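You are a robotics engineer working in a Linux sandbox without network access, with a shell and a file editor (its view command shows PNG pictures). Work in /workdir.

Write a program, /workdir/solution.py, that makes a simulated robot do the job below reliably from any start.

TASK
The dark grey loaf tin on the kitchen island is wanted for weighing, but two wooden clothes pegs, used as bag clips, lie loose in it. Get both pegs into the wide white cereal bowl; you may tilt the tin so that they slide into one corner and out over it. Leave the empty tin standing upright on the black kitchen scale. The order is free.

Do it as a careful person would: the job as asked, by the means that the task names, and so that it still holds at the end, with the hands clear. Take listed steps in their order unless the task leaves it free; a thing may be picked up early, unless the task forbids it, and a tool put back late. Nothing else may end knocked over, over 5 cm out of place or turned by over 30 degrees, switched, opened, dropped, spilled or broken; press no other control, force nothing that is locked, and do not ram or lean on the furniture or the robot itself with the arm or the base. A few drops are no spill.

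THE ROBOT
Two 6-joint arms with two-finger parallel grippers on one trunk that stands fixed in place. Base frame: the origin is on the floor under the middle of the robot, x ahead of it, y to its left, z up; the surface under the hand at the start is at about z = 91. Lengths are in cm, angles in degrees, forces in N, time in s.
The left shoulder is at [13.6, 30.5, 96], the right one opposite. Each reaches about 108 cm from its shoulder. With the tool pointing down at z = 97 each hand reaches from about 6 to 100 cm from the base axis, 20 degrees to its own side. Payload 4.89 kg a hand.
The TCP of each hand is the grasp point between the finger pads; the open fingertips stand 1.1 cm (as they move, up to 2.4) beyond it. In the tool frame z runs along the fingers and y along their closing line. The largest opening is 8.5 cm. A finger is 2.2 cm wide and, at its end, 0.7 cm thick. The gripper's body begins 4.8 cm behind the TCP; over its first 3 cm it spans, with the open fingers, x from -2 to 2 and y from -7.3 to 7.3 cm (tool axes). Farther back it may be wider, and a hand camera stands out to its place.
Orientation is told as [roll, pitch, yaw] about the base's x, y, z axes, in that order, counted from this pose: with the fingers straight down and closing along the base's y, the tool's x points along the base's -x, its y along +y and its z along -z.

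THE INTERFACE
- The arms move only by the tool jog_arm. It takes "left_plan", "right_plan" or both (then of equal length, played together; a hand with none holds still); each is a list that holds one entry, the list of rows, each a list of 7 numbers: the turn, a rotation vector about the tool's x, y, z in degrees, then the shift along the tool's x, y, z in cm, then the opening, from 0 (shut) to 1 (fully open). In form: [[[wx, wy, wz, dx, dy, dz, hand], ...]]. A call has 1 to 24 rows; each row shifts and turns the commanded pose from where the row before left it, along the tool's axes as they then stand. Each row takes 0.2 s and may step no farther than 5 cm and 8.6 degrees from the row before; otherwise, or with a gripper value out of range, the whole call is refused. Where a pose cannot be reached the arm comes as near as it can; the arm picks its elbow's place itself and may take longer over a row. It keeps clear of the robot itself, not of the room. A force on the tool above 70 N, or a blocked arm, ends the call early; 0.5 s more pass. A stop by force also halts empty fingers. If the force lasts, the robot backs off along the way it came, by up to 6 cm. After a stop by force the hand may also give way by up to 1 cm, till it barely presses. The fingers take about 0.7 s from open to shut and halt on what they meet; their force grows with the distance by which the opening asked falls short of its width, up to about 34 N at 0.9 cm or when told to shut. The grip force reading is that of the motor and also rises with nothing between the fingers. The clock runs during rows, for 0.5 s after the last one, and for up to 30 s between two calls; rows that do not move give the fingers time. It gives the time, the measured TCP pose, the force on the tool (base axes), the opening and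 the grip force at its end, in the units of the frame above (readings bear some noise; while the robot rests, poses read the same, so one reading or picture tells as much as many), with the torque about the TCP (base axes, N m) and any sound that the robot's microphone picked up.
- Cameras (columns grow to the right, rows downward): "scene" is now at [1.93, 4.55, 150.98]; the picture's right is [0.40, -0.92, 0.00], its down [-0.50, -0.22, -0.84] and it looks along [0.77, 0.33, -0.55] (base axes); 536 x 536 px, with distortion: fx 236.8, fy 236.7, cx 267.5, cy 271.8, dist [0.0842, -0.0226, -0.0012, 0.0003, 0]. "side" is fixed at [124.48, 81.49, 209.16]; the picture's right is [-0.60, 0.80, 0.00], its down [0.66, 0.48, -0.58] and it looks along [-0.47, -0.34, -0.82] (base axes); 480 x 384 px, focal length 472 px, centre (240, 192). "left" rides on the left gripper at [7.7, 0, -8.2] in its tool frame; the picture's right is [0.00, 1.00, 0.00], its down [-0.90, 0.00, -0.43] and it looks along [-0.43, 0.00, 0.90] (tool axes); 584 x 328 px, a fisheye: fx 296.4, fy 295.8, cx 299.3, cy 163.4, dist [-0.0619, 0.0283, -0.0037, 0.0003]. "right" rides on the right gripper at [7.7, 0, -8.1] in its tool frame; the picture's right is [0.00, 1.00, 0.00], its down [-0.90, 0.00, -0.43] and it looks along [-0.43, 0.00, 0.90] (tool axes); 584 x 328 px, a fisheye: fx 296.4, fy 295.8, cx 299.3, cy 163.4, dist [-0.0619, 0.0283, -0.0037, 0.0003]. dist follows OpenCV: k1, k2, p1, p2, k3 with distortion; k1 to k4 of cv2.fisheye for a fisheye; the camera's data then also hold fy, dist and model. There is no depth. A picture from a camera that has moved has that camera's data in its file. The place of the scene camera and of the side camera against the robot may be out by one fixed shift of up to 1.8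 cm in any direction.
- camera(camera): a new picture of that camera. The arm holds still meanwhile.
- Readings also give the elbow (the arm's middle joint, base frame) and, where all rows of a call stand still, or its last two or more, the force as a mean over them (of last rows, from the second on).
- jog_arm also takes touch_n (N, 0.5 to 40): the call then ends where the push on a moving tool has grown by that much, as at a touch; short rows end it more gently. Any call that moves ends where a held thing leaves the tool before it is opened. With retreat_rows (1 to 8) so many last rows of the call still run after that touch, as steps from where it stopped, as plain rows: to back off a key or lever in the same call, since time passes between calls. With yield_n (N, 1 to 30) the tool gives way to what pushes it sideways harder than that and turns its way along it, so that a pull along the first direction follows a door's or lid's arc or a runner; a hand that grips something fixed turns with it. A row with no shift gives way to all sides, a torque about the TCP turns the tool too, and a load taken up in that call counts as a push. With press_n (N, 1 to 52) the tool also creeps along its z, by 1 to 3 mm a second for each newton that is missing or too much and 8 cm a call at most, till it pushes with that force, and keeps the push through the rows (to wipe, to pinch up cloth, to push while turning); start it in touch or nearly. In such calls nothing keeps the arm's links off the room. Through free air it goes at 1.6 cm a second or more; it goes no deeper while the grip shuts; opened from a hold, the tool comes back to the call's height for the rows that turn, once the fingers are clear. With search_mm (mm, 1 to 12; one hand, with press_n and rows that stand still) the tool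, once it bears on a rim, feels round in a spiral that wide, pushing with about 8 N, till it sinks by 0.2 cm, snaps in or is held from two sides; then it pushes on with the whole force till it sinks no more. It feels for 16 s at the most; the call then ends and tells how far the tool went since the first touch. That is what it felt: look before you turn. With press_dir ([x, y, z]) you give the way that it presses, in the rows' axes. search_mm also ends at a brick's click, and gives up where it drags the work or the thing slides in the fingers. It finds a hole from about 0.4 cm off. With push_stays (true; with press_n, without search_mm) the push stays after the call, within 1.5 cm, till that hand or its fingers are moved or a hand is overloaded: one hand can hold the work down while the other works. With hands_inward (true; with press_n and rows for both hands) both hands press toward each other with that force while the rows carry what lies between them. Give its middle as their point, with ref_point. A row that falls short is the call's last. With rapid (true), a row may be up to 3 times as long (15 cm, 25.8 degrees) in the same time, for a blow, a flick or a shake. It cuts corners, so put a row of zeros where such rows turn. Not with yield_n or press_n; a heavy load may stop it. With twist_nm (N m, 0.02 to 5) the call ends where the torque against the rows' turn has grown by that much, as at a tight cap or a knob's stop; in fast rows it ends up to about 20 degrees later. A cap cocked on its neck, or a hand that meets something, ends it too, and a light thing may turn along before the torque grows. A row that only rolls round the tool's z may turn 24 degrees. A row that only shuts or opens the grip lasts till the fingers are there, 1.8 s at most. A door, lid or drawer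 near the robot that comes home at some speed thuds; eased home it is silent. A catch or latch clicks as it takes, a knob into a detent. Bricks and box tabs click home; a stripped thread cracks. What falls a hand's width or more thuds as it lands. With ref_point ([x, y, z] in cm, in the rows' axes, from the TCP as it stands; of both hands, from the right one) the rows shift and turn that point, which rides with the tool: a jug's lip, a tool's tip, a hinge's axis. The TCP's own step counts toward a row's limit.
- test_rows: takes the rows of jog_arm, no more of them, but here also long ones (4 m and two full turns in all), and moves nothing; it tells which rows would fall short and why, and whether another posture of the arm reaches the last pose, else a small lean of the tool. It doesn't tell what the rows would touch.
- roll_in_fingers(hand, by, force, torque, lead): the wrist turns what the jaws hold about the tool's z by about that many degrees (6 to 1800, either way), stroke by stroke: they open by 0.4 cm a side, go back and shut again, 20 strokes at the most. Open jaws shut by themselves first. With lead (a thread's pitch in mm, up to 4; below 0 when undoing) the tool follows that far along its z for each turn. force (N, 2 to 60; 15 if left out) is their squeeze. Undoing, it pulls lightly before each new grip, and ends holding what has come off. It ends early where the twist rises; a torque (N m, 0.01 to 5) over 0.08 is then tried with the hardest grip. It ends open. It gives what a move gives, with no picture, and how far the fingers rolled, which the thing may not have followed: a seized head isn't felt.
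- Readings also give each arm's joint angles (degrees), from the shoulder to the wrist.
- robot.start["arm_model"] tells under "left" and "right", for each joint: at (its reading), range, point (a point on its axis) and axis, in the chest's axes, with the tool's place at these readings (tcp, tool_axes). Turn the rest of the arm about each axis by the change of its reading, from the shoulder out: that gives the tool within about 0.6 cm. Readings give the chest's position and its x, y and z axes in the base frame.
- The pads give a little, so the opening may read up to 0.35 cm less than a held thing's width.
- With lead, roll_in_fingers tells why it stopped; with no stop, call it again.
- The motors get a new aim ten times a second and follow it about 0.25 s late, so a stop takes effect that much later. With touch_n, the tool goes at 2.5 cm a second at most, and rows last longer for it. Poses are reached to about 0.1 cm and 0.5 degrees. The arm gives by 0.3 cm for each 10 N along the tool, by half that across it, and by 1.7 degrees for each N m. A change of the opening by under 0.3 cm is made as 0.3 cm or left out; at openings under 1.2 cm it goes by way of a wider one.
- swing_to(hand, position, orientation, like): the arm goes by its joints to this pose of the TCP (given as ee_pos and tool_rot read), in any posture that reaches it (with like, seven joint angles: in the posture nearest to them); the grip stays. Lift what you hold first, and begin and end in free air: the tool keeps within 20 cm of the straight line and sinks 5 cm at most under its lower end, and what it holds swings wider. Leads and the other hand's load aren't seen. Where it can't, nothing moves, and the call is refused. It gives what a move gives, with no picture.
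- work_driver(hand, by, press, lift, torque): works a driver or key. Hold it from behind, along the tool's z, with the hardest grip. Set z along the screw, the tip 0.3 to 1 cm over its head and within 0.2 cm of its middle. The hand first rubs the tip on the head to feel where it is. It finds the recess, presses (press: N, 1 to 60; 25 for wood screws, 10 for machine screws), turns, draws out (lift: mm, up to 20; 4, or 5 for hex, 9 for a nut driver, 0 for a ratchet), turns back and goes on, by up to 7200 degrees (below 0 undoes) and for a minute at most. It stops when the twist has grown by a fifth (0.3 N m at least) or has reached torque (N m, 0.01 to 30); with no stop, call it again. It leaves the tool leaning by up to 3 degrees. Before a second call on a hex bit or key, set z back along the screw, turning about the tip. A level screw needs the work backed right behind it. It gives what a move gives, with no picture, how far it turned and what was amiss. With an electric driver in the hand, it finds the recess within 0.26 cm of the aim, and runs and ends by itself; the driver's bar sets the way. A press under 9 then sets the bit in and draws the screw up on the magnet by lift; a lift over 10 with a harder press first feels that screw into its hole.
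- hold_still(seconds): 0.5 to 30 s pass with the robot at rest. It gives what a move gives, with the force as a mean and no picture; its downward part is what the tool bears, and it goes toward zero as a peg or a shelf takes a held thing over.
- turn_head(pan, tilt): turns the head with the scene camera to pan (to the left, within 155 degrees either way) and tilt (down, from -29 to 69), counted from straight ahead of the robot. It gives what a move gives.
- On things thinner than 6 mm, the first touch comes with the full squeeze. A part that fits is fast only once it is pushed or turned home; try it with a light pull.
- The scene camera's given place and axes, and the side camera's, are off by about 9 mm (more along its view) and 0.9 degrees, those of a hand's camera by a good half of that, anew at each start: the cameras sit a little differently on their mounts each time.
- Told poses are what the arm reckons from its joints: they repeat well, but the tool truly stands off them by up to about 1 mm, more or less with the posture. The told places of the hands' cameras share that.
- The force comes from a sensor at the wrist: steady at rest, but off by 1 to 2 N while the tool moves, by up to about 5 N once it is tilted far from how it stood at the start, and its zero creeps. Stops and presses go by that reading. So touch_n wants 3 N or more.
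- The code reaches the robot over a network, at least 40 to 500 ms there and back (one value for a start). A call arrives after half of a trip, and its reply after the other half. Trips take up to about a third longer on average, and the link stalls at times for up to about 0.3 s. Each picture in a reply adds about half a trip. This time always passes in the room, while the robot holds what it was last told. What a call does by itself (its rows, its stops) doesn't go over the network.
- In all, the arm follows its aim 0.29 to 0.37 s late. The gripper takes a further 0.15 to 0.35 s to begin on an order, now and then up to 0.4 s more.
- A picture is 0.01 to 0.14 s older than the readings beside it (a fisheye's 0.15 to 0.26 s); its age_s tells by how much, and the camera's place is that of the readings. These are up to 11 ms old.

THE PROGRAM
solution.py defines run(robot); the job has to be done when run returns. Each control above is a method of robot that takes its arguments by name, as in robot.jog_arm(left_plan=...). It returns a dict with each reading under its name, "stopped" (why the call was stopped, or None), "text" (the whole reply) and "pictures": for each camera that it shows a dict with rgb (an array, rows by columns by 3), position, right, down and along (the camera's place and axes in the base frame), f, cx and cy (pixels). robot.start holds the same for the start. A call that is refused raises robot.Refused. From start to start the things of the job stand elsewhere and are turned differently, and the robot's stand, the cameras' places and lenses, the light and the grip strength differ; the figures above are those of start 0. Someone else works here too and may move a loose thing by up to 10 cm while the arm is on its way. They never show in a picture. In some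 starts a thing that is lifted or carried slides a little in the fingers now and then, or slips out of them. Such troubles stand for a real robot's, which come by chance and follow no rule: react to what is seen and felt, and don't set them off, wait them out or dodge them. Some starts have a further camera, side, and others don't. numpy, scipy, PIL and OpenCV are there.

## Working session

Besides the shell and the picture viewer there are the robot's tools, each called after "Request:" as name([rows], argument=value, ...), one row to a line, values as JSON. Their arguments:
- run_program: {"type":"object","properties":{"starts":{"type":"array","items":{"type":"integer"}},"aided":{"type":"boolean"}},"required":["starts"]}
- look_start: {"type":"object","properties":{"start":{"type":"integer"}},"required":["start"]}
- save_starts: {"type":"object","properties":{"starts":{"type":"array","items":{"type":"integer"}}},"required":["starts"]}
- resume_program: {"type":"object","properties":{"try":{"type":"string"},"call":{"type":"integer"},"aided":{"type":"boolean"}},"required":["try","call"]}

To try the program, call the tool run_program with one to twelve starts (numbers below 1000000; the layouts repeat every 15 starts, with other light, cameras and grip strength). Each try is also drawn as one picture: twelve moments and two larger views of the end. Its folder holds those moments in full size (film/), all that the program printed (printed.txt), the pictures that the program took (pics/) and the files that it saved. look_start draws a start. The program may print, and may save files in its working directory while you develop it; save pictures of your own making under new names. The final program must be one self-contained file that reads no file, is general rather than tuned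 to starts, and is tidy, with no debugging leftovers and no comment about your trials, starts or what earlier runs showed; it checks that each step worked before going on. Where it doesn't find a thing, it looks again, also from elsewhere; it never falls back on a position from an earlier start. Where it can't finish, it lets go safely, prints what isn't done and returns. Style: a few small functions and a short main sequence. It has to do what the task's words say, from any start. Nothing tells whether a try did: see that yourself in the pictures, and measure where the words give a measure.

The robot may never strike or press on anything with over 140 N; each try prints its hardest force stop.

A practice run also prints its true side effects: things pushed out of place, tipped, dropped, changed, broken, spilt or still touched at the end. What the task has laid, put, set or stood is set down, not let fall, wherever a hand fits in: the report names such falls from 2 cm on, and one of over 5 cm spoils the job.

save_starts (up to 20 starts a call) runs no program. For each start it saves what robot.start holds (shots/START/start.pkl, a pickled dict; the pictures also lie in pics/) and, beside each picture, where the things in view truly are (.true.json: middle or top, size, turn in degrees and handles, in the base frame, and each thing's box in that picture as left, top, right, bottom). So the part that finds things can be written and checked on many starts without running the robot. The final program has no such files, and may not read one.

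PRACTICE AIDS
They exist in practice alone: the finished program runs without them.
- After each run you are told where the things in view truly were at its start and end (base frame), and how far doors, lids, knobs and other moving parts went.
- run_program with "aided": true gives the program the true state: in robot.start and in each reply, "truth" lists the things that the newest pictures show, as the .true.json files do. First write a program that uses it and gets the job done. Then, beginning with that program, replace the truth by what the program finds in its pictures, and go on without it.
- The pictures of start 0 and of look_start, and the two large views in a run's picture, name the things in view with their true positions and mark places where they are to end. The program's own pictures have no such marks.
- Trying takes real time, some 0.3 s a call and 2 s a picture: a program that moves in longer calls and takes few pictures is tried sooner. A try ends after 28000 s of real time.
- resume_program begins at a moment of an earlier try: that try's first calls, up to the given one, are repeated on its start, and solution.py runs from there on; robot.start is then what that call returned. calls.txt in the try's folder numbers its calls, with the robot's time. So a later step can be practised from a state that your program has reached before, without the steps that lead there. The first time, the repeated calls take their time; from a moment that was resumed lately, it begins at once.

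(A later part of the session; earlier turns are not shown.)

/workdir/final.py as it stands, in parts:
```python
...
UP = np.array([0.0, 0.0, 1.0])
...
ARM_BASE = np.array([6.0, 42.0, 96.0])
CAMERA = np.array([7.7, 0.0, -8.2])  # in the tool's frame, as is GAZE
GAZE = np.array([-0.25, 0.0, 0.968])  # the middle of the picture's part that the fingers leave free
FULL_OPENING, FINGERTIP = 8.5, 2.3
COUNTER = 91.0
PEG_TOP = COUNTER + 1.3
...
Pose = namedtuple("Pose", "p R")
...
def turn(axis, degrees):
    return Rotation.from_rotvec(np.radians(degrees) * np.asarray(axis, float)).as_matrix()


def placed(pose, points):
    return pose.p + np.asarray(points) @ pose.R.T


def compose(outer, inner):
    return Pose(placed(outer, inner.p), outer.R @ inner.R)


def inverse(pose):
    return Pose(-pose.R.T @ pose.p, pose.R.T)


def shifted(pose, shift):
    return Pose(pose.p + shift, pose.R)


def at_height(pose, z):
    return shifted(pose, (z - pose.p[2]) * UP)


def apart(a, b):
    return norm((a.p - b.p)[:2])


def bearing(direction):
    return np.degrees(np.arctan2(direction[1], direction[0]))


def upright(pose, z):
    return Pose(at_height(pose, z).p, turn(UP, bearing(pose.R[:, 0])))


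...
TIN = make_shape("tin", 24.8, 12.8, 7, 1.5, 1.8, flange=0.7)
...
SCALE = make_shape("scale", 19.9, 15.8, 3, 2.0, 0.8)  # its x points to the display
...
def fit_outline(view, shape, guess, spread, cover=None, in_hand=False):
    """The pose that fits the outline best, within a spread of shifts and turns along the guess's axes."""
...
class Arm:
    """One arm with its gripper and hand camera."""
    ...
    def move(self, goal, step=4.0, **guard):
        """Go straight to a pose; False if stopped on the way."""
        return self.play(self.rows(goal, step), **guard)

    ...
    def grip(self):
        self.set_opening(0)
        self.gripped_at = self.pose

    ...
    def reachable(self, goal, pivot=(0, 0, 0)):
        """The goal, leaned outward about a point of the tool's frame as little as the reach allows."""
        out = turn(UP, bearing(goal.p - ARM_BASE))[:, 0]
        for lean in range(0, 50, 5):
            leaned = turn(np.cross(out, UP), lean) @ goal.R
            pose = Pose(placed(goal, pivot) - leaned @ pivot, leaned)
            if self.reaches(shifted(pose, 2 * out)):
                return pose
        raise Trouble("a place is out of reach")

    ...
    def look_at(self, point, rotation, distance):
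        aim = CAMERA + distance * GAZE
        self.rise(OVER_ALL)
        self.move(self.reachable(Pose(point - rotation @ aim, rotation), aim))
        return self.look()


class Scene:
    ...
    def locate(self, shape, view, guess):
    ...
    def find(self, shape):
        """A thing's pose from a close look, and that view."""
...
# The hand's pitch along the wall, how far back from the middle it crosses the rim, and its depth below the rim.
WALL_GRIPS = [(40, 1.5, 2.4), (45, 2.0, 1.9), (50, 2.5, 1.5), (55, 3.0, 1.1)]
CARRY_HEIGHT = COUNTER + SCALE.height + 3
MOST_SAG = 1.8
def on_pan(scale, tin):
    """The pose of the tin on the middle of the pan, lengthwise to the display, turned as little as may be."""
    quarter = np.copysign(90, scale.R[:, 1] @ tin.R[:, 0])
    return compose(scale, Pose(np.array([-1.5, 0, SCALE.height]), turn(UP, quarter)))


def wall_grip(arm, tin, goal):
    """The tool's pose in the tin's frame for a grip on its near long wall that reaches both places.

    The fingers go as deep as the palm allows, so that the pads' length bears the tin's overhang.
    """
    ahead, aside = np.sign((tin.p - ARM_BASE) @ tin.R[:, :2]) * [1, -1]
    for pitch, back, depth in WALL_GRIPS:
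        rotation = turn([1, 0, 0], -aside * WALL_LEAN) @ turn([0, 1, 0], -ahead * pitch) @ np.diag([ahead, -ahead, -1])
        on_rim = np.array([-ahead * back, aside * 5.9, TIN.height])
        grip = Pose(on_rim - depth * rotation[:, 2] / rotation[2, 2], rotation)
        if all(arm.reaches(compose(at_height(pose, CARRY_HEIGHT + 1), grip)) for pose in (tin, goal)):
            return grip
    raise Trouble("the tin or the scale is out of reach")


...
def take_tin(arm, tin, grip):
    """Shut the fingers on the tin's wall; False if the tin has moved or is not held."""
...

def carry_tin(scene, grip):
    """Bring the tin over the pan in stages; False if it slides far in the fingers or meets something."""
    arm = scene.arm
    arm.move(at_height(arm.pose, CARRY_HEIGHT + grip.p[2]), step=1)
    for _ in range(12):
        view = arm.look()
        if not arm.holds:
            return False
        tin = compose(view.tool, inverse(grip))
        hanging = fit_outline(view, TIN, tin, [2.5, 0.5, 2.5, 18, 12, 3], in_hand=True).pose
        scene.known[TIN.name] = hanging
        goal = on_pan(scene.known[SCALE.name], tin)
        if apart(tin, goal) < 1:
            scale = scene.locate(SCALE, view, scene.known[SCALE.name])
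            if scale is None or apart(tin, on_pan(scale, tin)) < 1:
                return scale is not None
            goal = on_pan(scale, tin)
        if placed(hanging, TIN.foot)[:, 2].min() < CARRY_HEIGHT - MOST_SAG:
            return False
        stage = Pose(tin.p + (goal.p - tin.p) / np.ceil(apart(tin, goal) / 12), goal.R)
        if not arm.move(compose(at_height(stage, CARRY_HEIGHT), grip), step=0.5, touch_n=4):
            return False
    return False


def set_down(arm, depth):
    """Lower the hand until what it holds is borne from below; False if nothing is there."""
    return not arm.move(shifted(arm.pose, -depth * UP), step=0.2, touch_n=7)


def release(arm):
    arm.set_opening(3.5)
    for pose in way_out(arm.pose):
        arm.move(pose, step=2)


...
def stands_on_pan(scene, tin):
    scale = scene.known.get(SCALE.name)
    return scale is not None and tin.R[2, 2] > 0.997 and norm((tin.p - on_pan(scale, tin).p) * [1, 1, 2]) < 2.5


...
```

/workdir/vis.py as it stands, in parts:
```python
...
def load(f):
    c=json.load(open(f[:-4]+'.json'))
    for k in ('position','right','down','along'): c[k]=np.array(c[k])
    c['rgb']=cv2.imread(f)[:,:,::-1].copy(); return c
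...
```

View /workdir/v/a.png

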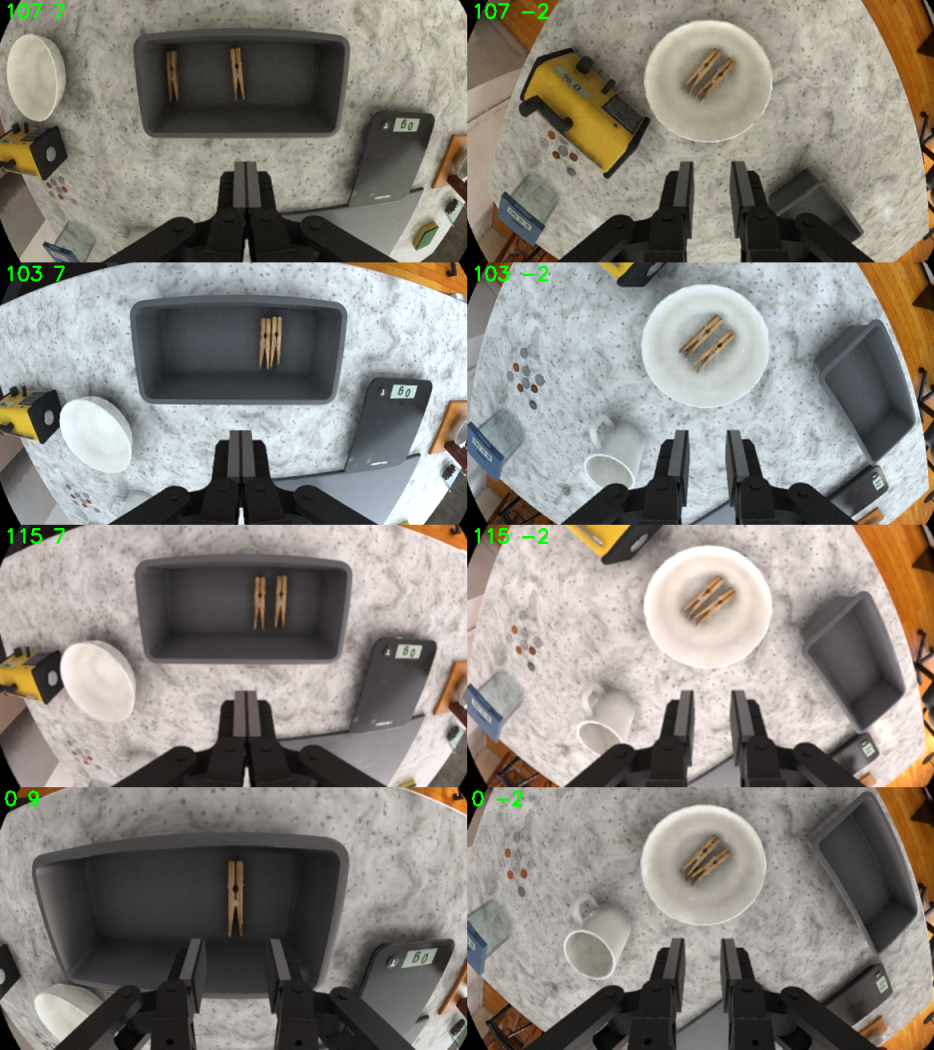

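```bash
cd /workdir && python3 - <<'E'
import json,glob
for s in range(15):
    T={}
    for f in glob.glob(f'shots/{s}/pics/*.true.json')+glob.glob(f'shots/{s}/*.true.json'):
        d=json.load(open(f)); d=d if isinstance(d,list) else d.get('things',d)
        for t in d: T[t['name']]=t
    print(s,{k:(v.get('centre') or v.get('top')) for k,v in T.items() if k in('loaf tin','kitchen scale pan','cereal bowl')})
E
cat > exp3_tail.py <<'E'

def move_pegs(scene): pass
_mt=move_tin; _ct=carry_tin
def move_tin(scene):
    global WALL_GRIPS,carry_tin,MOST_SAG
    arm=scene.arm; tin,_=scene.find(TIN); mode=MODES[int(round(tin.p[0]))]
    _log('##### SETUP',mode)
    if mode in (1,2,3): WALL_GRIPS=WALL_GRIPS[mode:]
    if mode=='back':
        lk=Arm.look; n=[0]
        def look(s):
            global MOST_SAG
            if _sys._getframe(1).f_code.co_name=='carry_tin':
                n[0]+=1; MOST_SAG=-5 if n[0]==3 else 1.8
            return lk(s)
        Arm.look=look
    if isinstance(mode,tuple):
        scale,_=scene.find(SCALE); goal=on_pan(scale,tin); grip=wall_grip(arm,tin,goal); take_tin(arm,tin,grip)
        arm.move(at_height(arm.pose,CARRY_HEIGHT+grip.p[2]),step=1)
        u=np.array([1,1,0])/2**.5; v=np.array([-1,1,0])/2**.5
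        t=shifted(goal,mode[0]*u+mode[1]*v); arm.move(compose(at_height(t,CARRY_HEIGHT),grip),step=1); scene.known['tin']=t
        set_down(arm,6); release(arm)
    _log('##### GO')
    _mt(scene)
MODES={74:'back',68:3,69:(-11,0),65:2,77:(0,-11),80:0,81:0}
E
cat final.py dev_tail.py exp3_tail.py > solution.py
```

```text
0 {'cereal bowl': [64.5, 14.0, 94.1], 'loaf tin': [65.1, 39.6, 94.5], 'kitchen scale pan': [96.0, 48.2, 94.0]}
1 {'cereal bowl': [73.4, 6.6, 94.1], 'loaf tin': [74.1, 30.5, 94.5], 'kitchen scale pan': [105.1, 39.2, 94.0]}
2 {'cereal bowl': [47.2, 16.2, 94.1], 'loaf tin': [73.8, 38.0, 94.5], 'kitchen scale pan': [104.7, 46.6, 94.0]}
3 {'cereal bowl': [65.0, 7.3, 94.1], 'loaf tin': [76.9, 27.7, 94.5], 'kitchen scale pan': [107.9, 36.3, 94.0]}
4 {'cereal bowl': [56.0, 14.7, 94.1], 'loaf tin': [63.1, 41.6, 94.5], 'kitchen scale pan': [94.0, 50.2, 94.0]}
5 {'cereal bowl': [67.5, 4.7, 94.1], 'loaf tin': [77.1, 27.6, 94.5], 'kitchen scale pan': [108.0, 36.2, 94.0]}
6 {'cereal bowl': [66.5, 2.6, 94.1], 'loaf tin': [74.7, 26.7, 94.5], 'kitchen scale pan': [105.7, 35.3, 94.0]}
7 {'cereal bowl': [81.0, 5.4, 94.1], 'loaf tin': [75.3, 27.2, 94.5], 'kitchen scale pan': [106.3, 35.8, 94.0]}
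8 {'cereal bowl': [52.4, 11.2, 94.1], 'loaf tin': [59.5, 38.1, 94.5], 'kitchen scale pan': [90.4, 46.7, 94.0]}
9 {'cereal bowl': [59.5, 10.0, 94.1], 'loaf tin': [64.3, 40.4, 94.5], 'kitchen scale pan': [95.2, 49.0, 94.0]}
10 {'cereal bowl': [60.7, 10.7, 94.1], 'loaf tin': [69.4, 35.3, 94.5], 'kitchen scale pan': [100.3, 43.9, 94.0]}
11 {'cereal bowl': [69.4, 6.4, 94.1], 'loaf tin': [73.7, 38.0, 94.5], 'kitchen scale pan': [104.7, 46.7, 94.0]}
12 {'cereal bowl': [64.6, 7.8, 94.1], 'loaf tin': [80.5, 24.2, 94.5], 'kitchen scale pan': [111.4, 32.8, 94.0]}
13 {'cereal bowl': [61.1, 9.6, 94.1], 'loaf tin': [68.2, 36.5, 94.5], 'kitchen scale pan': [99.1, 45.1, 94.0]}
14 {'cereal bowl': [74.1, 3.7, 94.1], 'loaf tin': [73.4, 31.3, 94.5], 'kitchen scale pan': [104.4, 39.9, 94.0]}
```

Request:
run_program(starts=[107,103,115,0,3,12], aided=true)

```text
start 107: the program ran to its end; ended at 164 s after 121 calls; force stops 0; side effects: none; picture: runs/015_start107/film.png
truly, at the start (base frame, cm): clothes peg middle [70.2, 34.4, 91.9], turned 135.0 degrees; cereal bowl middle [47.2, 16.2, 94.1], turned -28.0 degrees; clothes peg middle [77.3, 41.5, 91.9], turned 135.0 degrees; loaf tin middle [73.8, 38.0, 94.5], turned -135.0 degrees; kitchen scale pan top [104.7, 46.6, 94.0], turned -135.0 degrees; radio crank middle [48.2, -3.2, 102.1], turned to -0.0 degrees (shut 0.0, open 360.0); radio band dial middle [44.5, -0.6, 94.0], turned to 0.0 degrees (shut 0.0, open 120.0); radio switch middle [47.9, 2.7, 94.3], turned to -0.0 degrees (shut 0.0, open 30.0); crank weather radio middle [50.6, -0.8, 95.8], turned -135.0 degrees; quarter coin middle [59.6, -6.3, 91.1], turned 136.0 degrees; nickel coin middle [57.7, -9.6, 91.1], turned 117.0 degrees; penny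 coin middle [56.8, -12.4, 91.1], turned 155.0 degrees; penny coin middle [61.3, -8.4, 91.1], turned 102.0 degrees; quarter coin middle [60.1, -10.6, 91.1], turned 83.0 degrees; quarter coin middle [58.5, -15.1, 91.1], turned -171.0 degrees; penny coin middle [61.1, -12.7, 91.1], turned 49.0 degrees
truly, at the end (base frame, cm): clothes peg middle [101.6, 42.8, 94.9], turned 137.0 degrees; cereal bowl middle [47.2, 16.2, 94.1], turned -28.0 degrees; clothes peg middle [108.1, 50.1, 94.9], turned 135.0 degrees; loaf tin middle [104.5, 46.9, 97.5], turned -134.0 degrees; kitchen scale pan top [104.7, 46.6, 94.0], turned -135.0 degrees; kitchen scale tare button middle [94.3, 49.7, 94.1], slid to -0.0 (shut 0.0, open 0.2); kitchen scale middle [103.5, 47.9, 92.5], turned -135.0 degrees; coffee mill crank middle [117.2, 58.8, 105.9], turned to -0.0 degrees (shut 0.0, open 360.0); coffee mill middle [124.0, 64.1, 100.3], turned -135.0 degrees; grey pastry board middle [119.0, 26.7, 91.6], turned 139.0 degrees; radio crank middle [48.2, -3.2, 102.1], turned to -0.0 degrees (shut 0.0, open 360.0); grounds cup middle [123.0, 65.1, 94.1], turned 135.0 degrees; coin bank lid middle [70.6, -21.1, 101.9], turned to -0.0 degrees (shut 0.0, open 90.0); quarter coin middle [58.5, -15.1, 91.1], turned -171.0 degrees; penny coin middle [56.8, -12.4, 91.1], turned 155.0 degrees
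truly, parts that move: radio crank turns from 0 (shut) to 360 (open) degrees: -0 at the start, -0 to -0 on the way, -0 at the end; radio band dial turns from 0 (shut) to 120 (open) degrees: 0 at the start, 0 to 0 on the way, 0 at the end; radio switch turns from 0 (shut) to 30 (open) degrees: -0 at the start, -0 to -0 on the way, -0 at the end; coin bank lid turns from 0 (shut) to 90 (open) degrees: -0 at the start, -0 to -0 on the way, -0 at the end; kitchen scale tare button slides from 0 (shut) to 2 (open) mm: -0 at the start, -0 to -0 on the way, -0 at the end; coffee mill crank turns from 0 (shut) to 360 (open) degrees: -0 at the start, -0 to -0 on the way, -0 at the end
Done: both pegs lie in the bowl and the empty tin stands on the scale.

start 103: the program ran to its end; ended at 312 s after 199 calls; force stops 0; side effects: none; picture: runs/015_start103/film.png
truly, at the start (base frame, cm): clothes peg middle [64.6, 33.0, 91.9], turned 135.0 degrees; cereal bowl middle [61.1, 9.6, 94.1], turned 135.0 degrees; clothes peg middle [71.7, 40.0, 91.9], turned 135.0 degrees; loaf tin middle [68.2, 36.5, 94.5], turned -135.0 degrees; kitchen scale pan top [99.1, 45.1, 94.0], turned -135.0 degrees; radio crank middle [42.6, -4.6, 102.1], turned to -0.0 degrees (shut 0.0, open 360.0); crank weather radio middle [45.0, -2.3, 95.8], turned -135.0 degrees; radio band dial middle [38.9, -2.1, 94.0], turned to 0.0 degrees (shut 0.0, open 120.0); radio switch middle [42.3, 1.3, 94.3], turned to -0.0 degrees (shut 0.0, open 30.0); nickel coin middle [61.3, -23.3, 91.1], turned -137.0 degrees; quarter coin middle [66.7, -20.4, 91.1], turned 136.0 degrees; nickel coin middle [64.8, -23.8, 91.1], turned 117.0 degrees
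truly, at the end (base frame, cm): clothes peg middle [63.9, 33.5, 91.9], turned 134.0 degrees; cereal bowl middle [61.1, 9.6, 94.1], turned 135.0 degrees; clothes peg middle [71.0, 40.4, 91.9], turned 134.0 degrees; loaf tin middle [67.3, 37.1, 94.5], turned -136.0 degrees; kitchen scale pan top [99.1, 45.1, 94.0], turned -135.0 degrees; radio crank middle [42.6, -4.6, 102.1], turned to -0.0 degrees (shut 0.0, open 360.0); nickel coin middle [61.3, -23.3, 91.1], turned -137.0 degrees; penny coin middle [63.9, -26.5, 91.1], turned 155.0 degrees; radio switch middle [42.3, 1.3, 94.3], turned to -0.0 degrees (shut 0.0, open 30.0); quarter coin middle [65.6, -29.3, 91.1], turned -171.0 degrees; nickel coin middle [64.8, -23.8, 91.1], turned 117.0 degrees; crank weather radio middle [45.0, -2.3, 95.8], turned -135.0 degrees
truly, parts that move: radio crank turns from 0 (shut) to 360 (open) degrees: -0 at the start, -0 to -0 on the way, -0 at the end; radio band dial turns from 0 (shut) to 120 (open) degrees: 0 at the start, 0 to 0 on the way, 0 at the end; radio switch turns from 0 (shut) to 30 (open) degrees: -0 at the start, -0 to -0 on the way, -0 at the end; kitchen scale tare button slides from 0 (shut) to 2 (open) mm: -0 at the start, -0 to -0 on the way, -0 at the end; coffee mill crank turns from 0 (shut) to 360 (open) degrees: -0 at the start, -0 to -0 on the way, -0 at the end
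Stopped, as the tin could not be stood on the pan. Not done: the empty tin upright onto the scale.

start 115: the program crashed; ended at 34 s after 27 calls; force stops 0; side effects: none; picture: runs/015_start115/film.png
truly, at the start (base frame, cm): clothes peg middle [65.8, 31.7, 91.9], turned 135.0 degrees; cereal bowl middle [60.7, 10.7, 94.1], turned 39.0 degrees; clothes peg middle [72.9, 38.8, 91.9], turned 135.0 degrees; loaf tin middle [69.4, 35.3, 94.5], turned -135.0 degrees; kitchen scale pan top [100.3, 43.9, 94.0], turned -135.0 degrees; radio crank middle [43.8, -5.9, 102.1], turned to -0.0 degrees (shut 0.0, open 360.0); crank weather radio middle [46.2, -3.5, 95.8], turned -135.0 degrees; radio switch middle [43.5, 0.0, 94.3], turned to -0.0 degrees (shut 0.0, open 30.0); radio band dial middle [40.1, -3.3, 94.0], turned to 0.0 degrees (shut 0.0, open 120.0); nickel coin middle [61.3, -23.3, 91.1], turned -137.0 degrees; quarter coin middle [66.7, -20.4, 91.1], turned 136.0 degrees; nickel coin middle [64.8, -23.8, 91.1], turned 117.0 degrees; penny coin middle [63.9, -26.5, 91.1], turned 155.0 degrees; penny coin middle [68.4, -22.6, 91.1], turned 102.0 degrees; mug middle [77.6, -6.2, 95.8], turned -165.0 degrees; quarter coin middle [67.2, -24.7, 91.1], turned 83.0 degrees
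truly, at the end (base frame, cm): clothes peg middle [65.8, 31.7, 91.9], turned 135.0 degrees; cereal bowl middle [60.7, 10.7, 94.1], turned 39.0 degrees; clothes peg middle [72.9, 38.8, 91.9], turned 135.0 degrees; loaf tin middle [69.4, 35.3, 94.5], turned -135.0 degrees; kitchen scale pan top [100.3, 43.9, 94.0], turned -135.0 degrees; kitchen scale tare button middle [89.9, 47.0, 94.1], slid to -0.0 (shut 0.0, open 0.2); radio crank middle [43.8, -5.9, 102.1], turned to -0.0 degrees (shut 0.0, open 360.0); nickel coin middle [61.3, -23.3, 91.1], turned -137.0 degrees; penny coin middle [63.9, -26.5, 91.1], turned 155.0 degrees; quarter coin middle [65.6, -29.3, 91.1], turned -171.0 degrees; coin bank lid middle [77.7, -35.3, 101.9], turned to -0.0 degrees (shut 0.0, open 90.0); nickel coin middle [64.8, -23.8, 91.1], turned 117.0 degrees; quarter coin middle [67.2, -24.7, 91.1], turned 83.0 degrees; penny coin middle [68.2, -26.9, 91.1], turned 49.0 degrees; kitchen scale middle [99.1, 45.2, 92.5], turned -135.0 degrees; quarter coin middle [66.7, -20.4, 91.1], turned 136.0 degrees
truly, parts that move: radio crank turns from 0 (shut) to 360 (open) degrees: -0 at the start, -0 to -0 on the way, -0 at the end; radio switch turns from 0 (shut) to 30 (open) degrees: -0 at the start, -0 to -0 on the way, -0 at the end; radio band dial turns from 0 (shut) to 120 (open) degrees: 0 at the start, 0 to 0 on the way, 0 at the end; coin bank lid turns from 0 (shut) to 90 (open) degrees: -0 at the start, -0 to -0 on the way, -0 at the end; kitchen scale tare button slides from 0 (shut) to 2 (open) mm: -0 at the start, -0 to -0 on the way, -0 at the end; coffee mill crank turns from 0 (shut) to 360 (open) degrees: -0 at the start, -0 to -0 on the way, -0 at the end
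Traceback (most recent call last):
  File "solution.py", line 724, in run
    try: _run(robot)
         ~~~~^^^^^^^
  File "solution.py", line 681, in run
    steps[0][0](scene)
    ~~~~~~~~~~~^^^^^^^
  File "solution.py", line 731, in move_tin
    arm=scene.arm; tin,_=scene.find(TIN); mode=MODES[int(round(tin.p[0]))]
                                               ~~~~~^^^^^^^^^^^^^^^^^^^^^^
KeyError: 70

start 0: the program ran to its end; ended at 333 s after 223 calls; force stops 0; side effects: none; picture: runs/015_start0/film.png
truly, at the start (base frame, cm): clothes peg middle [61.5, 36.1, 91.9], turned 135.0 degrees; cereal bowl middle [64.5, 14.0, 94.1], turned -60.0 degrees; clothes peg middle [68.6, 43.1, 91.9], turned 135.0 degrees; loaf tin middle [65.1, 39.6, 94.5], turned -135.0 degrees; kitchen scale pan top [96.0, 48.2, 94.0], turned -135.0 degrees; radio crank middle [39.5, -1.5, 102.1], turned to -0.0 degrees (shut 0.0, open 360.0); crank weather radio middle [41.9, 0.8, 95.8], turned -135.0 degrees; radio switch middle [39.2, 4.4, 94.3], turned to -0.0 degrees (shut 0.0, open 30.0); radio band dial middle [35.8, 1.0, 94.0], turned to 0.0 degrees (shut 0.0, open 120.0); nickel coin middle [57.8, -19.7, 91.1], turned -137.0 degrees; quarter coin middle [63.1, -16.9, 91.1], turned 136.0 degrees; nickel coin middle [61.2, -20.2, 91.1], turned 117.0 degrees; penny coin middle [60.3, -23.0, 91.1], turned 155.0 degrees
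truly, at the end (base frame, cm): clothes peg middle [62.1, 34.2, 91.9], turned 136.0 degrees; cereal bowl middle [64.5, 14.0, 94.1], turned -60.0 degrees; clothes peg middle [69.1, 41.5, 91.9], turned 136.0 degrees; loaf tin middle [65.6, 37.8, 94.5], turned -134.0 degrees; kitchen scale pan top [96.0, 48.2, 94.0], turned -135.0 degrees; radio crank middle [39.5, -1.5, 102.1], turned to -0.0 degrees (shut 0.0, open 360.0); radio switch middle [39.2, 4.4, 94.3], turned to -0.0 degrees (shut 0.0, open 30.0); crank weather radio middle [41.9, 0.8, 95.8], turned -135.0 degrees; coin bank lid middle [74.2, -31.8, 101.9], turned to -0.0 degrees (shut 0.0, open 90.0); nickel coin middle [57.8, -19.7, 91.1], turned -137.0 degrees; penny coin middle [60.3, -23.0, 91.1], turned 155.0 degrees; quarter coin middle [62.1, -25.7, 91.1], turned -171.0 degrees
truly, parts that move: radio crank turns from 0 (shut) to 360 (open) degrees: -0 at the start, -0 to -0 on the way, -0 at the end; radio switch turns from 0 (shut) to 30 (open) degrees: -0 at the start, -0 to -0 on the way, -0 at the end; radio band dial turns from 0 (shut) to 120 (open) degrees: 0 at the start, 0 to 0 on the way, 0 at the end; coin bank lid turns from 0 (shut) to 90 (open) degrees: -0 at the start, -0 to -0 on the way, -0 at the end; kitchen scale tare button slides from 0 (shut) to 2 (open) mm: -0 at the start, -0 to -0 on the way, -0 at the end; coffee mill crank turns from 0 (shut) to 360 (open) degrees: -0 at the start, -0 to -0 on the way, -0 at the end
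Stopped, as the tin could not be stood on the pan. Not done: the empty tin upright onto the scale.

start 3: the program ran to its end; ended at 83 s after 65 calls; force stops 0; side effects: none; picture: runs/015_start3/film.png
truly, at the start (base frame, cm): clothes peg middle [73.4, 24.2, 91.9], turned 135.0 degrees; cereal bowl middle [65.0, 7.3, 94.1], turned -40.0 degrees; clothes peg middle [80.5, 31.3, 91.9], turned 135.0 degrees; loaf tin middle [76.9, 27.7, 94.5], turned -135.0 degrees; kitchen scale pan top [107.9, 36.3, 94.0], turned -135.0 degrees; radio crank middle [51.4, -13.4, 102.1], turned to -0.0 degrees (shut 0.0, open 360.0); radio band dial middle [47.6, -10.9, 94.0], turned to 0.0 degrees (shut 0.0, open 120.0); radio switch middle [51.1, -7.5, 94.3], turned to -0.0 degrees (shut 0.0, open 30.0); crank weather radio middle [53.7, -11.0, 95.8], turned -135.0 degrees; nickel coin middle [57.8, -19.7, 91.1], turned -137.0 degrees; nickel coin middle [61.2, -20.2, 91.1], turned 117.0 degrees; quarter coin middle [63.1, -16.9, 91.1], turned 136.0 degrees; penny coin middle [60.3, -23.0, 91.1], turned 155.0 degrees
truly, at the end (base frame, cm): clothes peg middle [107.0, 24.7, 94.9], turned 135.0 degrees; cereal bowl middle [65.0, 7.3, 94.1], turned -40.0 degrees; clothes peg middle [114.0, 31.8, 94.9], turned 135.0 degrees; loaf tin middle [110.5, 28.3, 97.5], turned -135.0 degrees; kitchen scale pan top [107.9, 36.3, 94.0], turned -135.0 degrees; kitchen scale tare button middle [97.5, 39.4, 94.1], slid to -0.0 (shut 0.0, open 0.2); kitchen scale middle [106.6, 37.6, 92.5], turned -135.0 degrees; radio crank middle [51.4, -13.4, 102.1], turned to -0.0 degrees (shut 0.0, open 360.0); coffee mill crank middle [120.4, 48.5, 105.9], turned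 to -0.0 degrees (shut 0.0, open 360.0); radio band dial middle [47.6, -10.9, 94.0], turned to 0.0 degrees (shut 0.0, open 120.0)
truly, parts that move: radio crank turns from 0 (shut) to 360 (open) degrees: -0 at the start, -0 to -0 on the way, -0 at the end; radio band dial turns from 0 (shut) to 120 (open) degrees: 0 at the start, 0 to 0 on the way, 0 at the end; radio switch turns from 0 (shut) to 30 (open) degrees: -0 at the start, -0 to -0 on the way, -0 at the end; kitchen scale tare button slides from 0 (shut) to 2 (open) mm: -0 at the start, -0 to -0 on the way, -0 at the end; coffee mill crank turns from 0 (shut) to 360 (open) degrees: -0 at the start, -0 to -0 on the way, -0 at the end
Stopped, as a place is out of reach. Not done: the empty tin upright onto the scale.

start 12: the program ran to its end; ended at 96 s after 79 calls; force stops 0; side effects: none; picture: runs/015_start12/film.png
truly, at the start (base frame, cm): clothes peg middle [76.9, 20.6, 91.9], turned 135.0 degrees; cereal bowl middle [64.6, 7.8, 94.1], turned -140.0 degrees; clothes peg middle [84.0, 27.7, 91.9], turned 135.0 degrees; loaf tin middle [80.5, 24.2, 94.5], turned -135.0 degrees; kitchen scale pan top [111.4, 32.8, 94.0], turned -135.0 degrees; radio crank middle [54.9, -17.0, 102.1], turned to -0.0 degrees (shut 0.0, open 360.0); radio band dial middle [51.2, -14.4, 94.0], turned to 0.0 degrees (shut 0.0, open 120.0); radio switch middle [54.6, -11.1, 94.3], turned to -0.0 degrees (shut 0.0, open 30.0); crank weather radio middle [57.3, -14.6, 95.8], turned -135.0 degrees
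truly, at the end (base frame, cm): clothes peg middle [107.6, 29.4, 94.9], turned 135.0 degrees; cereal bowl middle [64.6, 7.8, 94.1], turned -140.0 degrees; clothes peg middle [114.7, 36.5, 94.9], turned 135.0 degrees; loaf tin middle [111.1, 32.9, 97.5], turned -135.0 degrees; kitchen scale pan top [111.4, 32.8, 94.0], turned -135.0 degrees; kitchen scale tare button middle [101.0, 35.9, 94.1], slid to -0.0 (shut 0.0, open 0.2); kitchen scale middle [110.2, 34.1, 92.5], turned -135.0 degrees; coffee mill crank middle [123.9, 45.0, 105.9], turned to -0.0 degrees (shut 0.0, open 360.0); coffee mill middle [130.7, 50.3, 100.3], turned -135.0 degrees; radio crank middle [54.9, -17.0, 102.1], turned to -0.0 degrees (shut 0.0, open 360.0); grey pastry board middle [125.7, 12.9, 91.6], turned 139.0 degrees; grounds cup middle [129.7, 51.3, 94.1], turned 135.0 degrees
truly, parts that move: radio crank turns from 0 (shut) to 360 (open) degrees: -0 at the start, -0 to -0 on the way, -0 at the end; radio band dial turns from 0 (shut) to 120 (open) degrees: 0 at the start, 0 to 0 on the way, 0 at the end; radio switch turns from 0 (shut) to 30 (open) degrees: -0 at the start, -0 to -0 on the way, -0 at the end; kitchen scale tare button slides from 0 (shut) to 2 (open) mm: -0 at the start, -0 to -0 on the way, -0 at the end; coffee mill crank turns from 0 (shut) to 360 (open) degrees: -0 at the start, -0 to -0 on the way, -0 at the end
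Done: both pegs lie in the bowl and the empty tin stands on the scale.
```

```bash
cd /workdir && for s in 103 0; do echo == $s; awk '/GO/{f=1} f' runs/015_start$s/log.txt | cut -c1-170 | awk '/wall_grip/{n++} n==1' | head -36; done; echo == 12; awk '/wall_grip/{f=1} f' runs/015_start12/log.txt | cut -c1-170; echo == 3;  tail -22 runs/015_start3/log.txt | cut -c1-200
```

```text
== 103
   = wall_grip  P([ 1.39 -5.65  5.9 ] yaw-162 tilt56)
play 51.9 3  [92.34, 46.16, 114.01] [10.6, 10.7, -133.6] F [-0.7, 0.7, -0.4] op 3.49 el 26.7 
play 54.9 10  [55.47, 36.01, 109.33] [21.8, 53.3, -117.5] F [-1.0, 1.0, -0.4] op 3.49 el 130.4 
play 56.5 3  [62.32, 40.75, 103.6] [22.1, 52.7, -117.3] F [-1.0, 0.8, -0.5] op 3.49 el 127.8 
LOOK 7 take_tin F [-1.1, 1.1, -0.2]
   = fit_outline ['tin'] P([68.41 36.55 91.  ] yaw-135 tilt0) q0.77 s0.59
play 62.1 14 {'touch_n': 6} [63.25, 39.75, 97.63] [21.9, 52.5, -117.1] F [-1.1, 0.2, 0.2] op 3.49 el 128.5 STOP
play 64.0 3  [63.25, 39.76, 97.65] [21.9, 52.7, -117.1] F [-1.3, 1.1, -0.1] op 1.04 el 128.5 
   = take_tin  True
play 66.2 6  [63.26, 39.72, 102.9] [21.6, 52.9, -117.2] F [-1.8, 0.5, -4.6] op 1.04 el 126.0 
LOOK 8 carry_tin F [-1.5, 0.5, -4.5]
   = fit_outline ['tin'] P([67.48 37.61 95.19] yaw-134 tilt12) q0.80 s0.51
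   = carry_tin  False
play 69.8 1  [63.29, 39.74, 102.91] [21.6, 52.9, -117.2] F [-1.6, 0.6, -5.0] op 1.04 el 126.0 
play 77.6 42 {'touch_n': 7} [63.28, 39.61, 97.72] [22.1, 52.9, -116.7] F [-1.4, 1.3, -2.1] op 1.04 el 128.3 STOP
   = set_down  True
play 79.7 3  [63.28, 39.62, 97.73] [22.0, 52.9, -116.8] F [-1.4, 0.9, -0.1] op 3.49 el 128.3 
play 81.4 4  [62.2, 40.79, 104.44] [21.9, 52.9, -116.9] F [-0.9, 0.1, -1.2] op 3.49 el 127.2 
play 83.5 6  [55.49, 35.89, 110.18] [22.0, 53.0, -116.8] F [-0.9, 0.8, -0.3] op 3.49 el 129.3 
   = put_back  None
play 84.6 1  [55.45, 35.85, 112.04] [22.0, 52.9, -116.9] F [-0.6, 0.5, -0.8] op 3.49 el 127.6 
play 88.3 13  [68.38, 36.8, 119.17] [-0.2, -0.1, -44.5] F [-1.0, 0.5, -1.1] op 3.49 el 62.9 
LOOK 9 look_at F [-0.8, 0.1, -0.5]
   = fit_outline ['tin'] P([68.44 36.43 91.  ] yaw-135 tilt0) q0.86 s1.00
   = fit_outline ['tin'] P([66.61 36.53 94.  ] yaw-135 tilt0) q0.54 s1.00
   = fit_outline ['tin'] P([68.5  36.41 91.  ] yaw-135 tilt1) q0.86 s1.00
   = stands_on_pan  False
play 95.6 12  [92.48, 45.99, 113.95] [10.3, 11.0, -132.9] F [-0.3, 0.3, -0.2] op 3.49 el 26.1 
LOOK 10 look_at F [-0.3, -0.1, -0.6]
   = fit_outline ['scale'] P([97.95 46.42 91.  ] yaw136 tilt0) q0.94 s1.00
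   = locate_scale  P([97.95 46.42 91.  ] yaw136 tilt0)
== 0
   = wall_grip  P([ 0.67 -5.55  5.5 ] yaw-165 tilt51)
play 47.6 3  [89.22, 48.93, 113.93] [9.9, 11.1, -132.7] F [0.4, -0.5, -0.1] op 3.46 el 39.1 
play 50.4 10  [53.16, 39.8, 109.67] [19.6, 48.1, -120.2] F [1.3, -0.7, 0.0] op 3.46 el 133.0 
play 51.8 3  [59.68, 44.06, 103.37] [19.8, 48.2, -120.1] F [1.0, -1.7, 0.4] op 3.46 el 131.7 
LOOK 7 take_tin F [1.2, -1.0, 0.5]
   = fit_outline ['tin'] P([65.12 39.53 91.  ] yaw-135 tilt0) q0.75 s0.55
play 57.5 15 {'touch_n': 6} [60.69, 43.06, 96.85] [19.7, 48.1, -120.1] F [1.3, -0.5, 0.8] op 3.46 el 133.6 STOP
play 59.3 3  [60.68, 43.06, 96.85] [19.6, 48.1, -120.2] F [0.9, -1.1, 0.2] op 1.01 el 133.5 
   = take_tin  True
play 61.3 6  [60.63, 43.15, 102.42] [19.6, 48.3, -119.7] F [1.2, -0.6, -4.2] op 1.01 el 130.5 
LOOK 8 carry_tin F [1.1, -0.9, -4.2]
   = fit_outline ['tin'] P([65.21 40.48 95.71] yaw-137 tilt5) q0.78 s0.53
   = carry_tin  False
play 64.6 1  [60.66, 42.98, 102.51] [19.7, 48.1, -120.2] F [1.0, -0.2, -4.3] op 1.01 el 130.5 
play 72.5 44 {'touch_n': 7} [60.66, 42.82, 96.85] [20.3, 48.0, -119.6] F [1.1, -1.1, -2.4] op 1.01 el 133.6 STOP
   = set_down  True
play 74.3 3  [60.69, 42.84, 96.87] [19.8, 48.2, -120.3] F [1.0, -0.8, 0.0] op 3.53 el 133.5 
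play 75.9 4  [59.59, 43.91, 103.59] [19.8, 48.2, -120.3] F [1.0, -0.4, -0.2] op 3.53 el 131.7 
play 78.0 6  [53.15, 39.69, 110.03] [19.8, 48.2, -120.3] F [1.4, -0.6, -0.2] op 3.53 el 132.9 
   = put_back  None
play 79.0 1  [53.15, 39.71, 112.02] [19.8, 48.2, -120.3] F [1.6, -1.4, 0.0] op 3.53 el 130.7 
play 82.3 12  [66.03, 39.49, 119.67] [0.0, 0.2, -46.6] F [-0.6, 0.2, 0.3] op 3.53 el 66.8 
LOOK 9 look_at F [-0.6, 0.8, -0.2]
   = fit_outline ['tin'] P([65.33 39.19 91.  ] yaw-135 tilt0) q0.79 s1.00
   = fit_outline ['tin'] P([63.66 39.34 94.  ] yaw-135 tilt0) q0.52 s1.00
   = fit_outline ['tin'] P([65.31 39.2  91.02] yaw-135 tilt0) q0.79 s1.00
   = stands_on_pan  False
play 88.8 12  [89.39, 48.82, 114.08] [9.6, 11.6, -135.3] F [-0.5, -0.2, 0.1] op 3.53 el 38.7 
LOOK 10 look_at F [-0.4, -0.3, -0.2]
   = fit_outline ['scale'] P([94.8  49.28 91.  ] yaw136 tilt0) q0.88 s0.93
   = locate_scale  P([94.8  49.28 91.  ] yaw136 tilt0)
== 12
   = wall_grip  P([0.57 5.35 4.6 ] yaw11 tilt42)
play 45.1 3  [99.24, 35.0, 111.95] [23.9, 19.3, -130.9] F [-0.5, -0.2, 0.7] op 3.48 el 33.3 
play 47.3 8  [70.13, 26.2, 110.05] [16.9, 38.5, -124.4] F [0.3, -0.5, 0.0] op 3.48 el 99.7 
play 48.6 3  [75.99, 29.42, 102.49] [16.4, 38.8, -124.7] F [-1.0, -1.0, 1.1] op 3.48 el 98.3 
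LOOK 7 take_tin F [-1.2, -0.8, 1.2]
   = fit_outline ['tin'] P([80.39 24.17 91.  ] yaw45 tilt0) q0.76 s0.56
play 53.7 15 {'touch_n': 6} [77.14, 28.39, 95.59] [16.4, 38.9, -124.7] F [-0.6, -0.6, 1.1] op 3.48 el 99.4 
play 55.5 3  [77.11, 28.42, 95.52] [16.5, 38.9, -124.6] F [-0.6, -0.1, 1.0] op 0.76 el 99.5 
   = take_tin  True
play 57.6 7  [77.12, 28.5, 101.66] [16.8, 38.9, -124.4] F [-0.7, -0.5, -3.6] op 0.76 el 96.5 
LOOK 8 carry_tin F [-0.6, -0.3, -3.5]
   = fit_outline ['tin'] P([80.16 24.65 97.64] yaw43 tilt3) q0.79 s0.36
play 64.7 22 {'touch_n': 4} [87.44, 31.37, 101.53] [16.7, 38.6, -125.0] F [-0.5, -0.4, -3.8] op 0.76 el 78.9 
LOOK 9 carry_tin F [-0.3, -0.3, -3.8]
   = fit_outline ['tin'] P([91.1  26.9  96.89] yaw45 tilt2) q0.73 s0.38
play 71.8 22 {'touch_n': 4} [97.52, 34.34, 101.55] [16.7, 39.0, -124.9] F [-1.2, -0.7, -3.0] op 0.76 el 56.2 
LOOK 10 carry_tin F [-1.3, -0.7, -3.2]
   = fit_outline ['tin'] P([101.54  30.17  96.28] yaw45 tilt2) q0.70 s0.38
play 79.3 22 {'touch_n': 4} [107.62, 37.23, 101.55] [16.9, 38.6, -124.3] F [-0.5, -1.6, -3.5] op 0.76 el 6.6 
LOOK 11 carry_tin F [-0.5, -1.1, -3.6]
   = fit_outline ['tin'] P([111.68  33.11  96.44] yaw45 tilt2) q0.71 s0.37
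   = fit_outline ['scale'] P([109.77  33.86  91.  ] yaw131 tilt0) q0.99 s0.20
   = locate_scale  P([109.77  33.86  91.  ] yaw131 tilt0)
   = carry_tin  True
play 86.0 31 {'touch_n': 7} [107.67, 37.18, 98.52] [17.0, 38.7, -124.2] F [-0.7, -1.1, -1.3] op 0.76 el 15.3 STOP
   = set_down  True
play 87.6 3  [107.73, 37.22, 98.52] [17.0, 38.7, -124.2] F [-0.2, -1.0, 0.4] op 3.51 el 14.4 
play 89.1 4  [106.59, 38.32, 105.25] [17.0, 38.7, -124.3] F [0.7, -0.8, 0.6] op 3.51 el 11.6 
play 91.0 6  [100.9, 35.13, 112.81] [17.0, 38.7, -124.2] F [-0.7, -1.0, 0.6] op 3.51 el 31.5 
play 94.7 13  [100.2, 33.32, 116.16] [32.1, -33.2, -54.2] F [-0.6, -0.2, 0.9] op 3.51 el 44.7 
LOOK 12 look_at F [-0.6, -0.6, 1.0]
   = fit_outline ['tin'] P([116.3   32.51  91.  ] yaw46 tilt0) q0.42 s1.00
   = fit_outline ['tin'] P([111.25  32.88  94.  ] yaw45 tilt0) q0.61 s0.94
   = fit_outline ['tin'] P([112.01  33.13  93.44] yaw44 tilt2) q0.72 s0.94
   = stands_on_pan  True
== 3
   = wall_grip  P([0.57 5.35 4.6 ] yaw11 tilt42)
play 42.9 3  [97.65, 37.86, 112.79] [18.9, 16.8, -132.5] F [-0.6, -1.4, 0.1] op 3.48 el 28.3 
play 45.7 9  [66.73, 29.71, 109.99] [16.6, 38.7, -124.7] F [-0.1, -2.2, 0.6] op 3.48 el 106.8 
play 47.1 3  [72.56, 32.95, 102.37] [16.7, 38.8, -124.0] F [-0.6, -1.9, 0.6] op 3.48 el 105.9 
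LOOK 6 take_tin F [-0.2, -2.3, 0.8]
   = fit_outline ['tin'] P([76.92 27.69 91.  ] yaw45 tilt0) q0.82 s0.56
play 52.3 14 {'touch_n': 6} [73.69, 31.92, 95.59] [16.8, 38.8, -124.4] F [-0.3, -2.3, 1.0] op 3.48 el 107.4 
play 54.3 3  [73.71, 31.93, 95.54] [16.3, 38.8, -124.7] F [-0.5, -2.5, 0.6] op 0.75 el 107.2 
   = take_tin  True
play 56.5 7  [73.65, 31.88, 101.64] [16.7, 38.9, -124.5] F [-0.2, -2.0, -3.6] op 0.75 el 104.2 
play 66.2 39  [107.01, 32.71, 101.51] [16.7, 38.7, -124.5] F [-0.3, -2.4, -3.7] op 0.75 el 3.4 
!! ['left hand out of reach, approached as far as the arm can: row 11 (row 11: joint 3 at its end (1 is at the shoulder); short by 1.1 cm and 0.0 degrees)']
play 70.8 31 {'touch_n': 7} [107.11, 32.58, 98.57] [17.2, 38.7, -124.3] F [0.5, -2.4, -1.0] op 0.75 el 14.1 STOP
   = set_down  True
play 72.7 3  [107.11, 32.58, 98.58] [17.2, 38.7, -124.3] F [-0.1, -2.4, 0.6] op 3.52 el 14.0 
play 74.3 4  [106.01, 33.74, 105.34] [17.2, 38.7, -124.3] F [0.2, -2.2, -0.1] op 3.52 el 11.1 
play 76.3 6  [100.21, 30.46, 112.82] [17.2, 38.7, -124.3] F [0.3, -2.4, 0.3] op 3.52 el 30.3 
##### GO
play 79.0 3  [100.21, 30.45, 112.85] [17.2, 38.7, -124.3] F [-0.1, -2.4, 0.3] op 3.52 el 30.2 
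play 80.5 4  [99.12, 31.54, 119.65] [17.2, 38.7, -124.3] F [-0.1, -2.4, 0.2] op 3.52 el 20.4 
play 82.5 6  [93.23, 28.33, 127.06] [17.2, 38.7, -124.3] F [0.0, -2.3, 0.3] op 3.52 el 25.0 
   = put_back  None
```

```bash
cd /workdir && python3 - <<'E'
s=open('final.py').read()
def rep(a,b):
    global s
    assert s.count(a)==1,(s.count(a),a)
    s=s.replace(a,b)
rep("[(40, 1.5, 2.4), (45, 2.0, 1.9), (50, 2.5, 1.5), (55, 3.0, 1.1)]","[(40, 1.5, 2.4), (44, 2.0, 2.1), (44, 3.0, 2.1)]")
rep('''def upright(pose, z):''','''def outward(point):
    """The level direction from the arm's base to a point."""
    return turn(UP, bearing(point - ARM_BASE))[:, 0]


def upright(pose, z):''')
s=s.replace("def outward(point)","def away_from_base(point)")
rep("out = turn(UP, bearing(goal.p - ARM_BASE))[:, 0]","out = away_from_base(goal.p)")
rep('''        aim = CAMERA + distance * GAZE
''','''        aim = CAMERA + distance * GAZE
        point = point - max(0, norm(point - ARM_BASE) - FARTHEST_AIM) * away_from_base(point)
''')
rep('''FULL_OPENING, FINGERTIP = 8.5, 2.3
''','''FARTHEST_AIM = 100
FULL_OPENING, FINGERTIP = 8.5, 2.3
''')
rep('''    for pitch, back, depth in WALL_GRIPS:
''','''    near_goals = [shifted(goal, -short * away_from_base(goal.p)) for short in (0, 1, 2)]
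    for near_goal, (pitch, back, depth) in itertools.product(near_goals, WALL_GRIPS):
''')
rep("CARRY_HEIGHT + 1), grip)) for pose in (tin, goal))","CARRY_HEIGHT), grip)) for pose in (tin, near_goal))")
a=s.index('def carry_tin'); b=s.index('def set_down')
s=s[:a]+'''def carry_tin(scene, grip):
    """Bring the tin over the pan in stages; False if it slides far in the fingers or meets something."""
    arm = scene.arm
    stage = at_height(compose(arm.pose, inverse(grip)), CARRY_HEIGHT)
    arm.move(compose(stage, grip), step=1)
    for _ in range(12):
        view = arm.look()
        if not arm.holds:
            return False
        tin = fit_outline(view, TIN, compose(view.tool, inverse(grip)), [2.5, 0.5, 2.5, 18, 12, 3], in_hand=True).pose
        scene.known[TIN.name] = tin
        goal = at_height(on_pan(scene.known[SCALE.name], stage), CARRY_HEIGHT)
        if apart(stage, goal) < 1:
            scale = scene.locate(SCALE, view, scene.known[SCALE.name])
            if scale is None or apart(stage, on_pan(scale, stage)) < 1:
                return scale is not None
            goal = at_height(on_pan(scale, stage), CARRY_HEIGHT)
        stage = Pose(stage.p + (goal.p - stage.p) / np.ceil(apart(stage, goal) / 12), goal.R)
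        sagged = placed(tin, TIN.foot)[:, 2].min() < CARRY_HEIGHT - MOST_SAG
        if sagged or not arm.move(compose(stage, grip), step=0.5, touch_n=4):
            return False
    return False


'''+s[b:]
rep("* [1, 1, 2]) < 2.5","* [1, 1, 2]) < 2.8")
open('final.py','w').write(s)
s=open('exp3_tail.py').read()
s=s.replace("MODES={74:'back',68:3,69:(-11,0),65:2,77:(0,-11),80:0,81:0}","MODES={68:2,69:(-11,0),70:(-11,0),65:(0,-11),63:(-5,-9),80:'far',81:'far'}")
s=s.replace("    if mode=='back':","""    if mode=='far':
        op=on_pan; globals()['on_pan']=lambda a,b: shifted(op(a,b),[3.8,0,0])
    if mode=='back':""")
open('exp3_tail.py','w').write(s)
E
cat final.py dev_tail.py exp3_tail.py > solution.py
```

```text
(no output)
```

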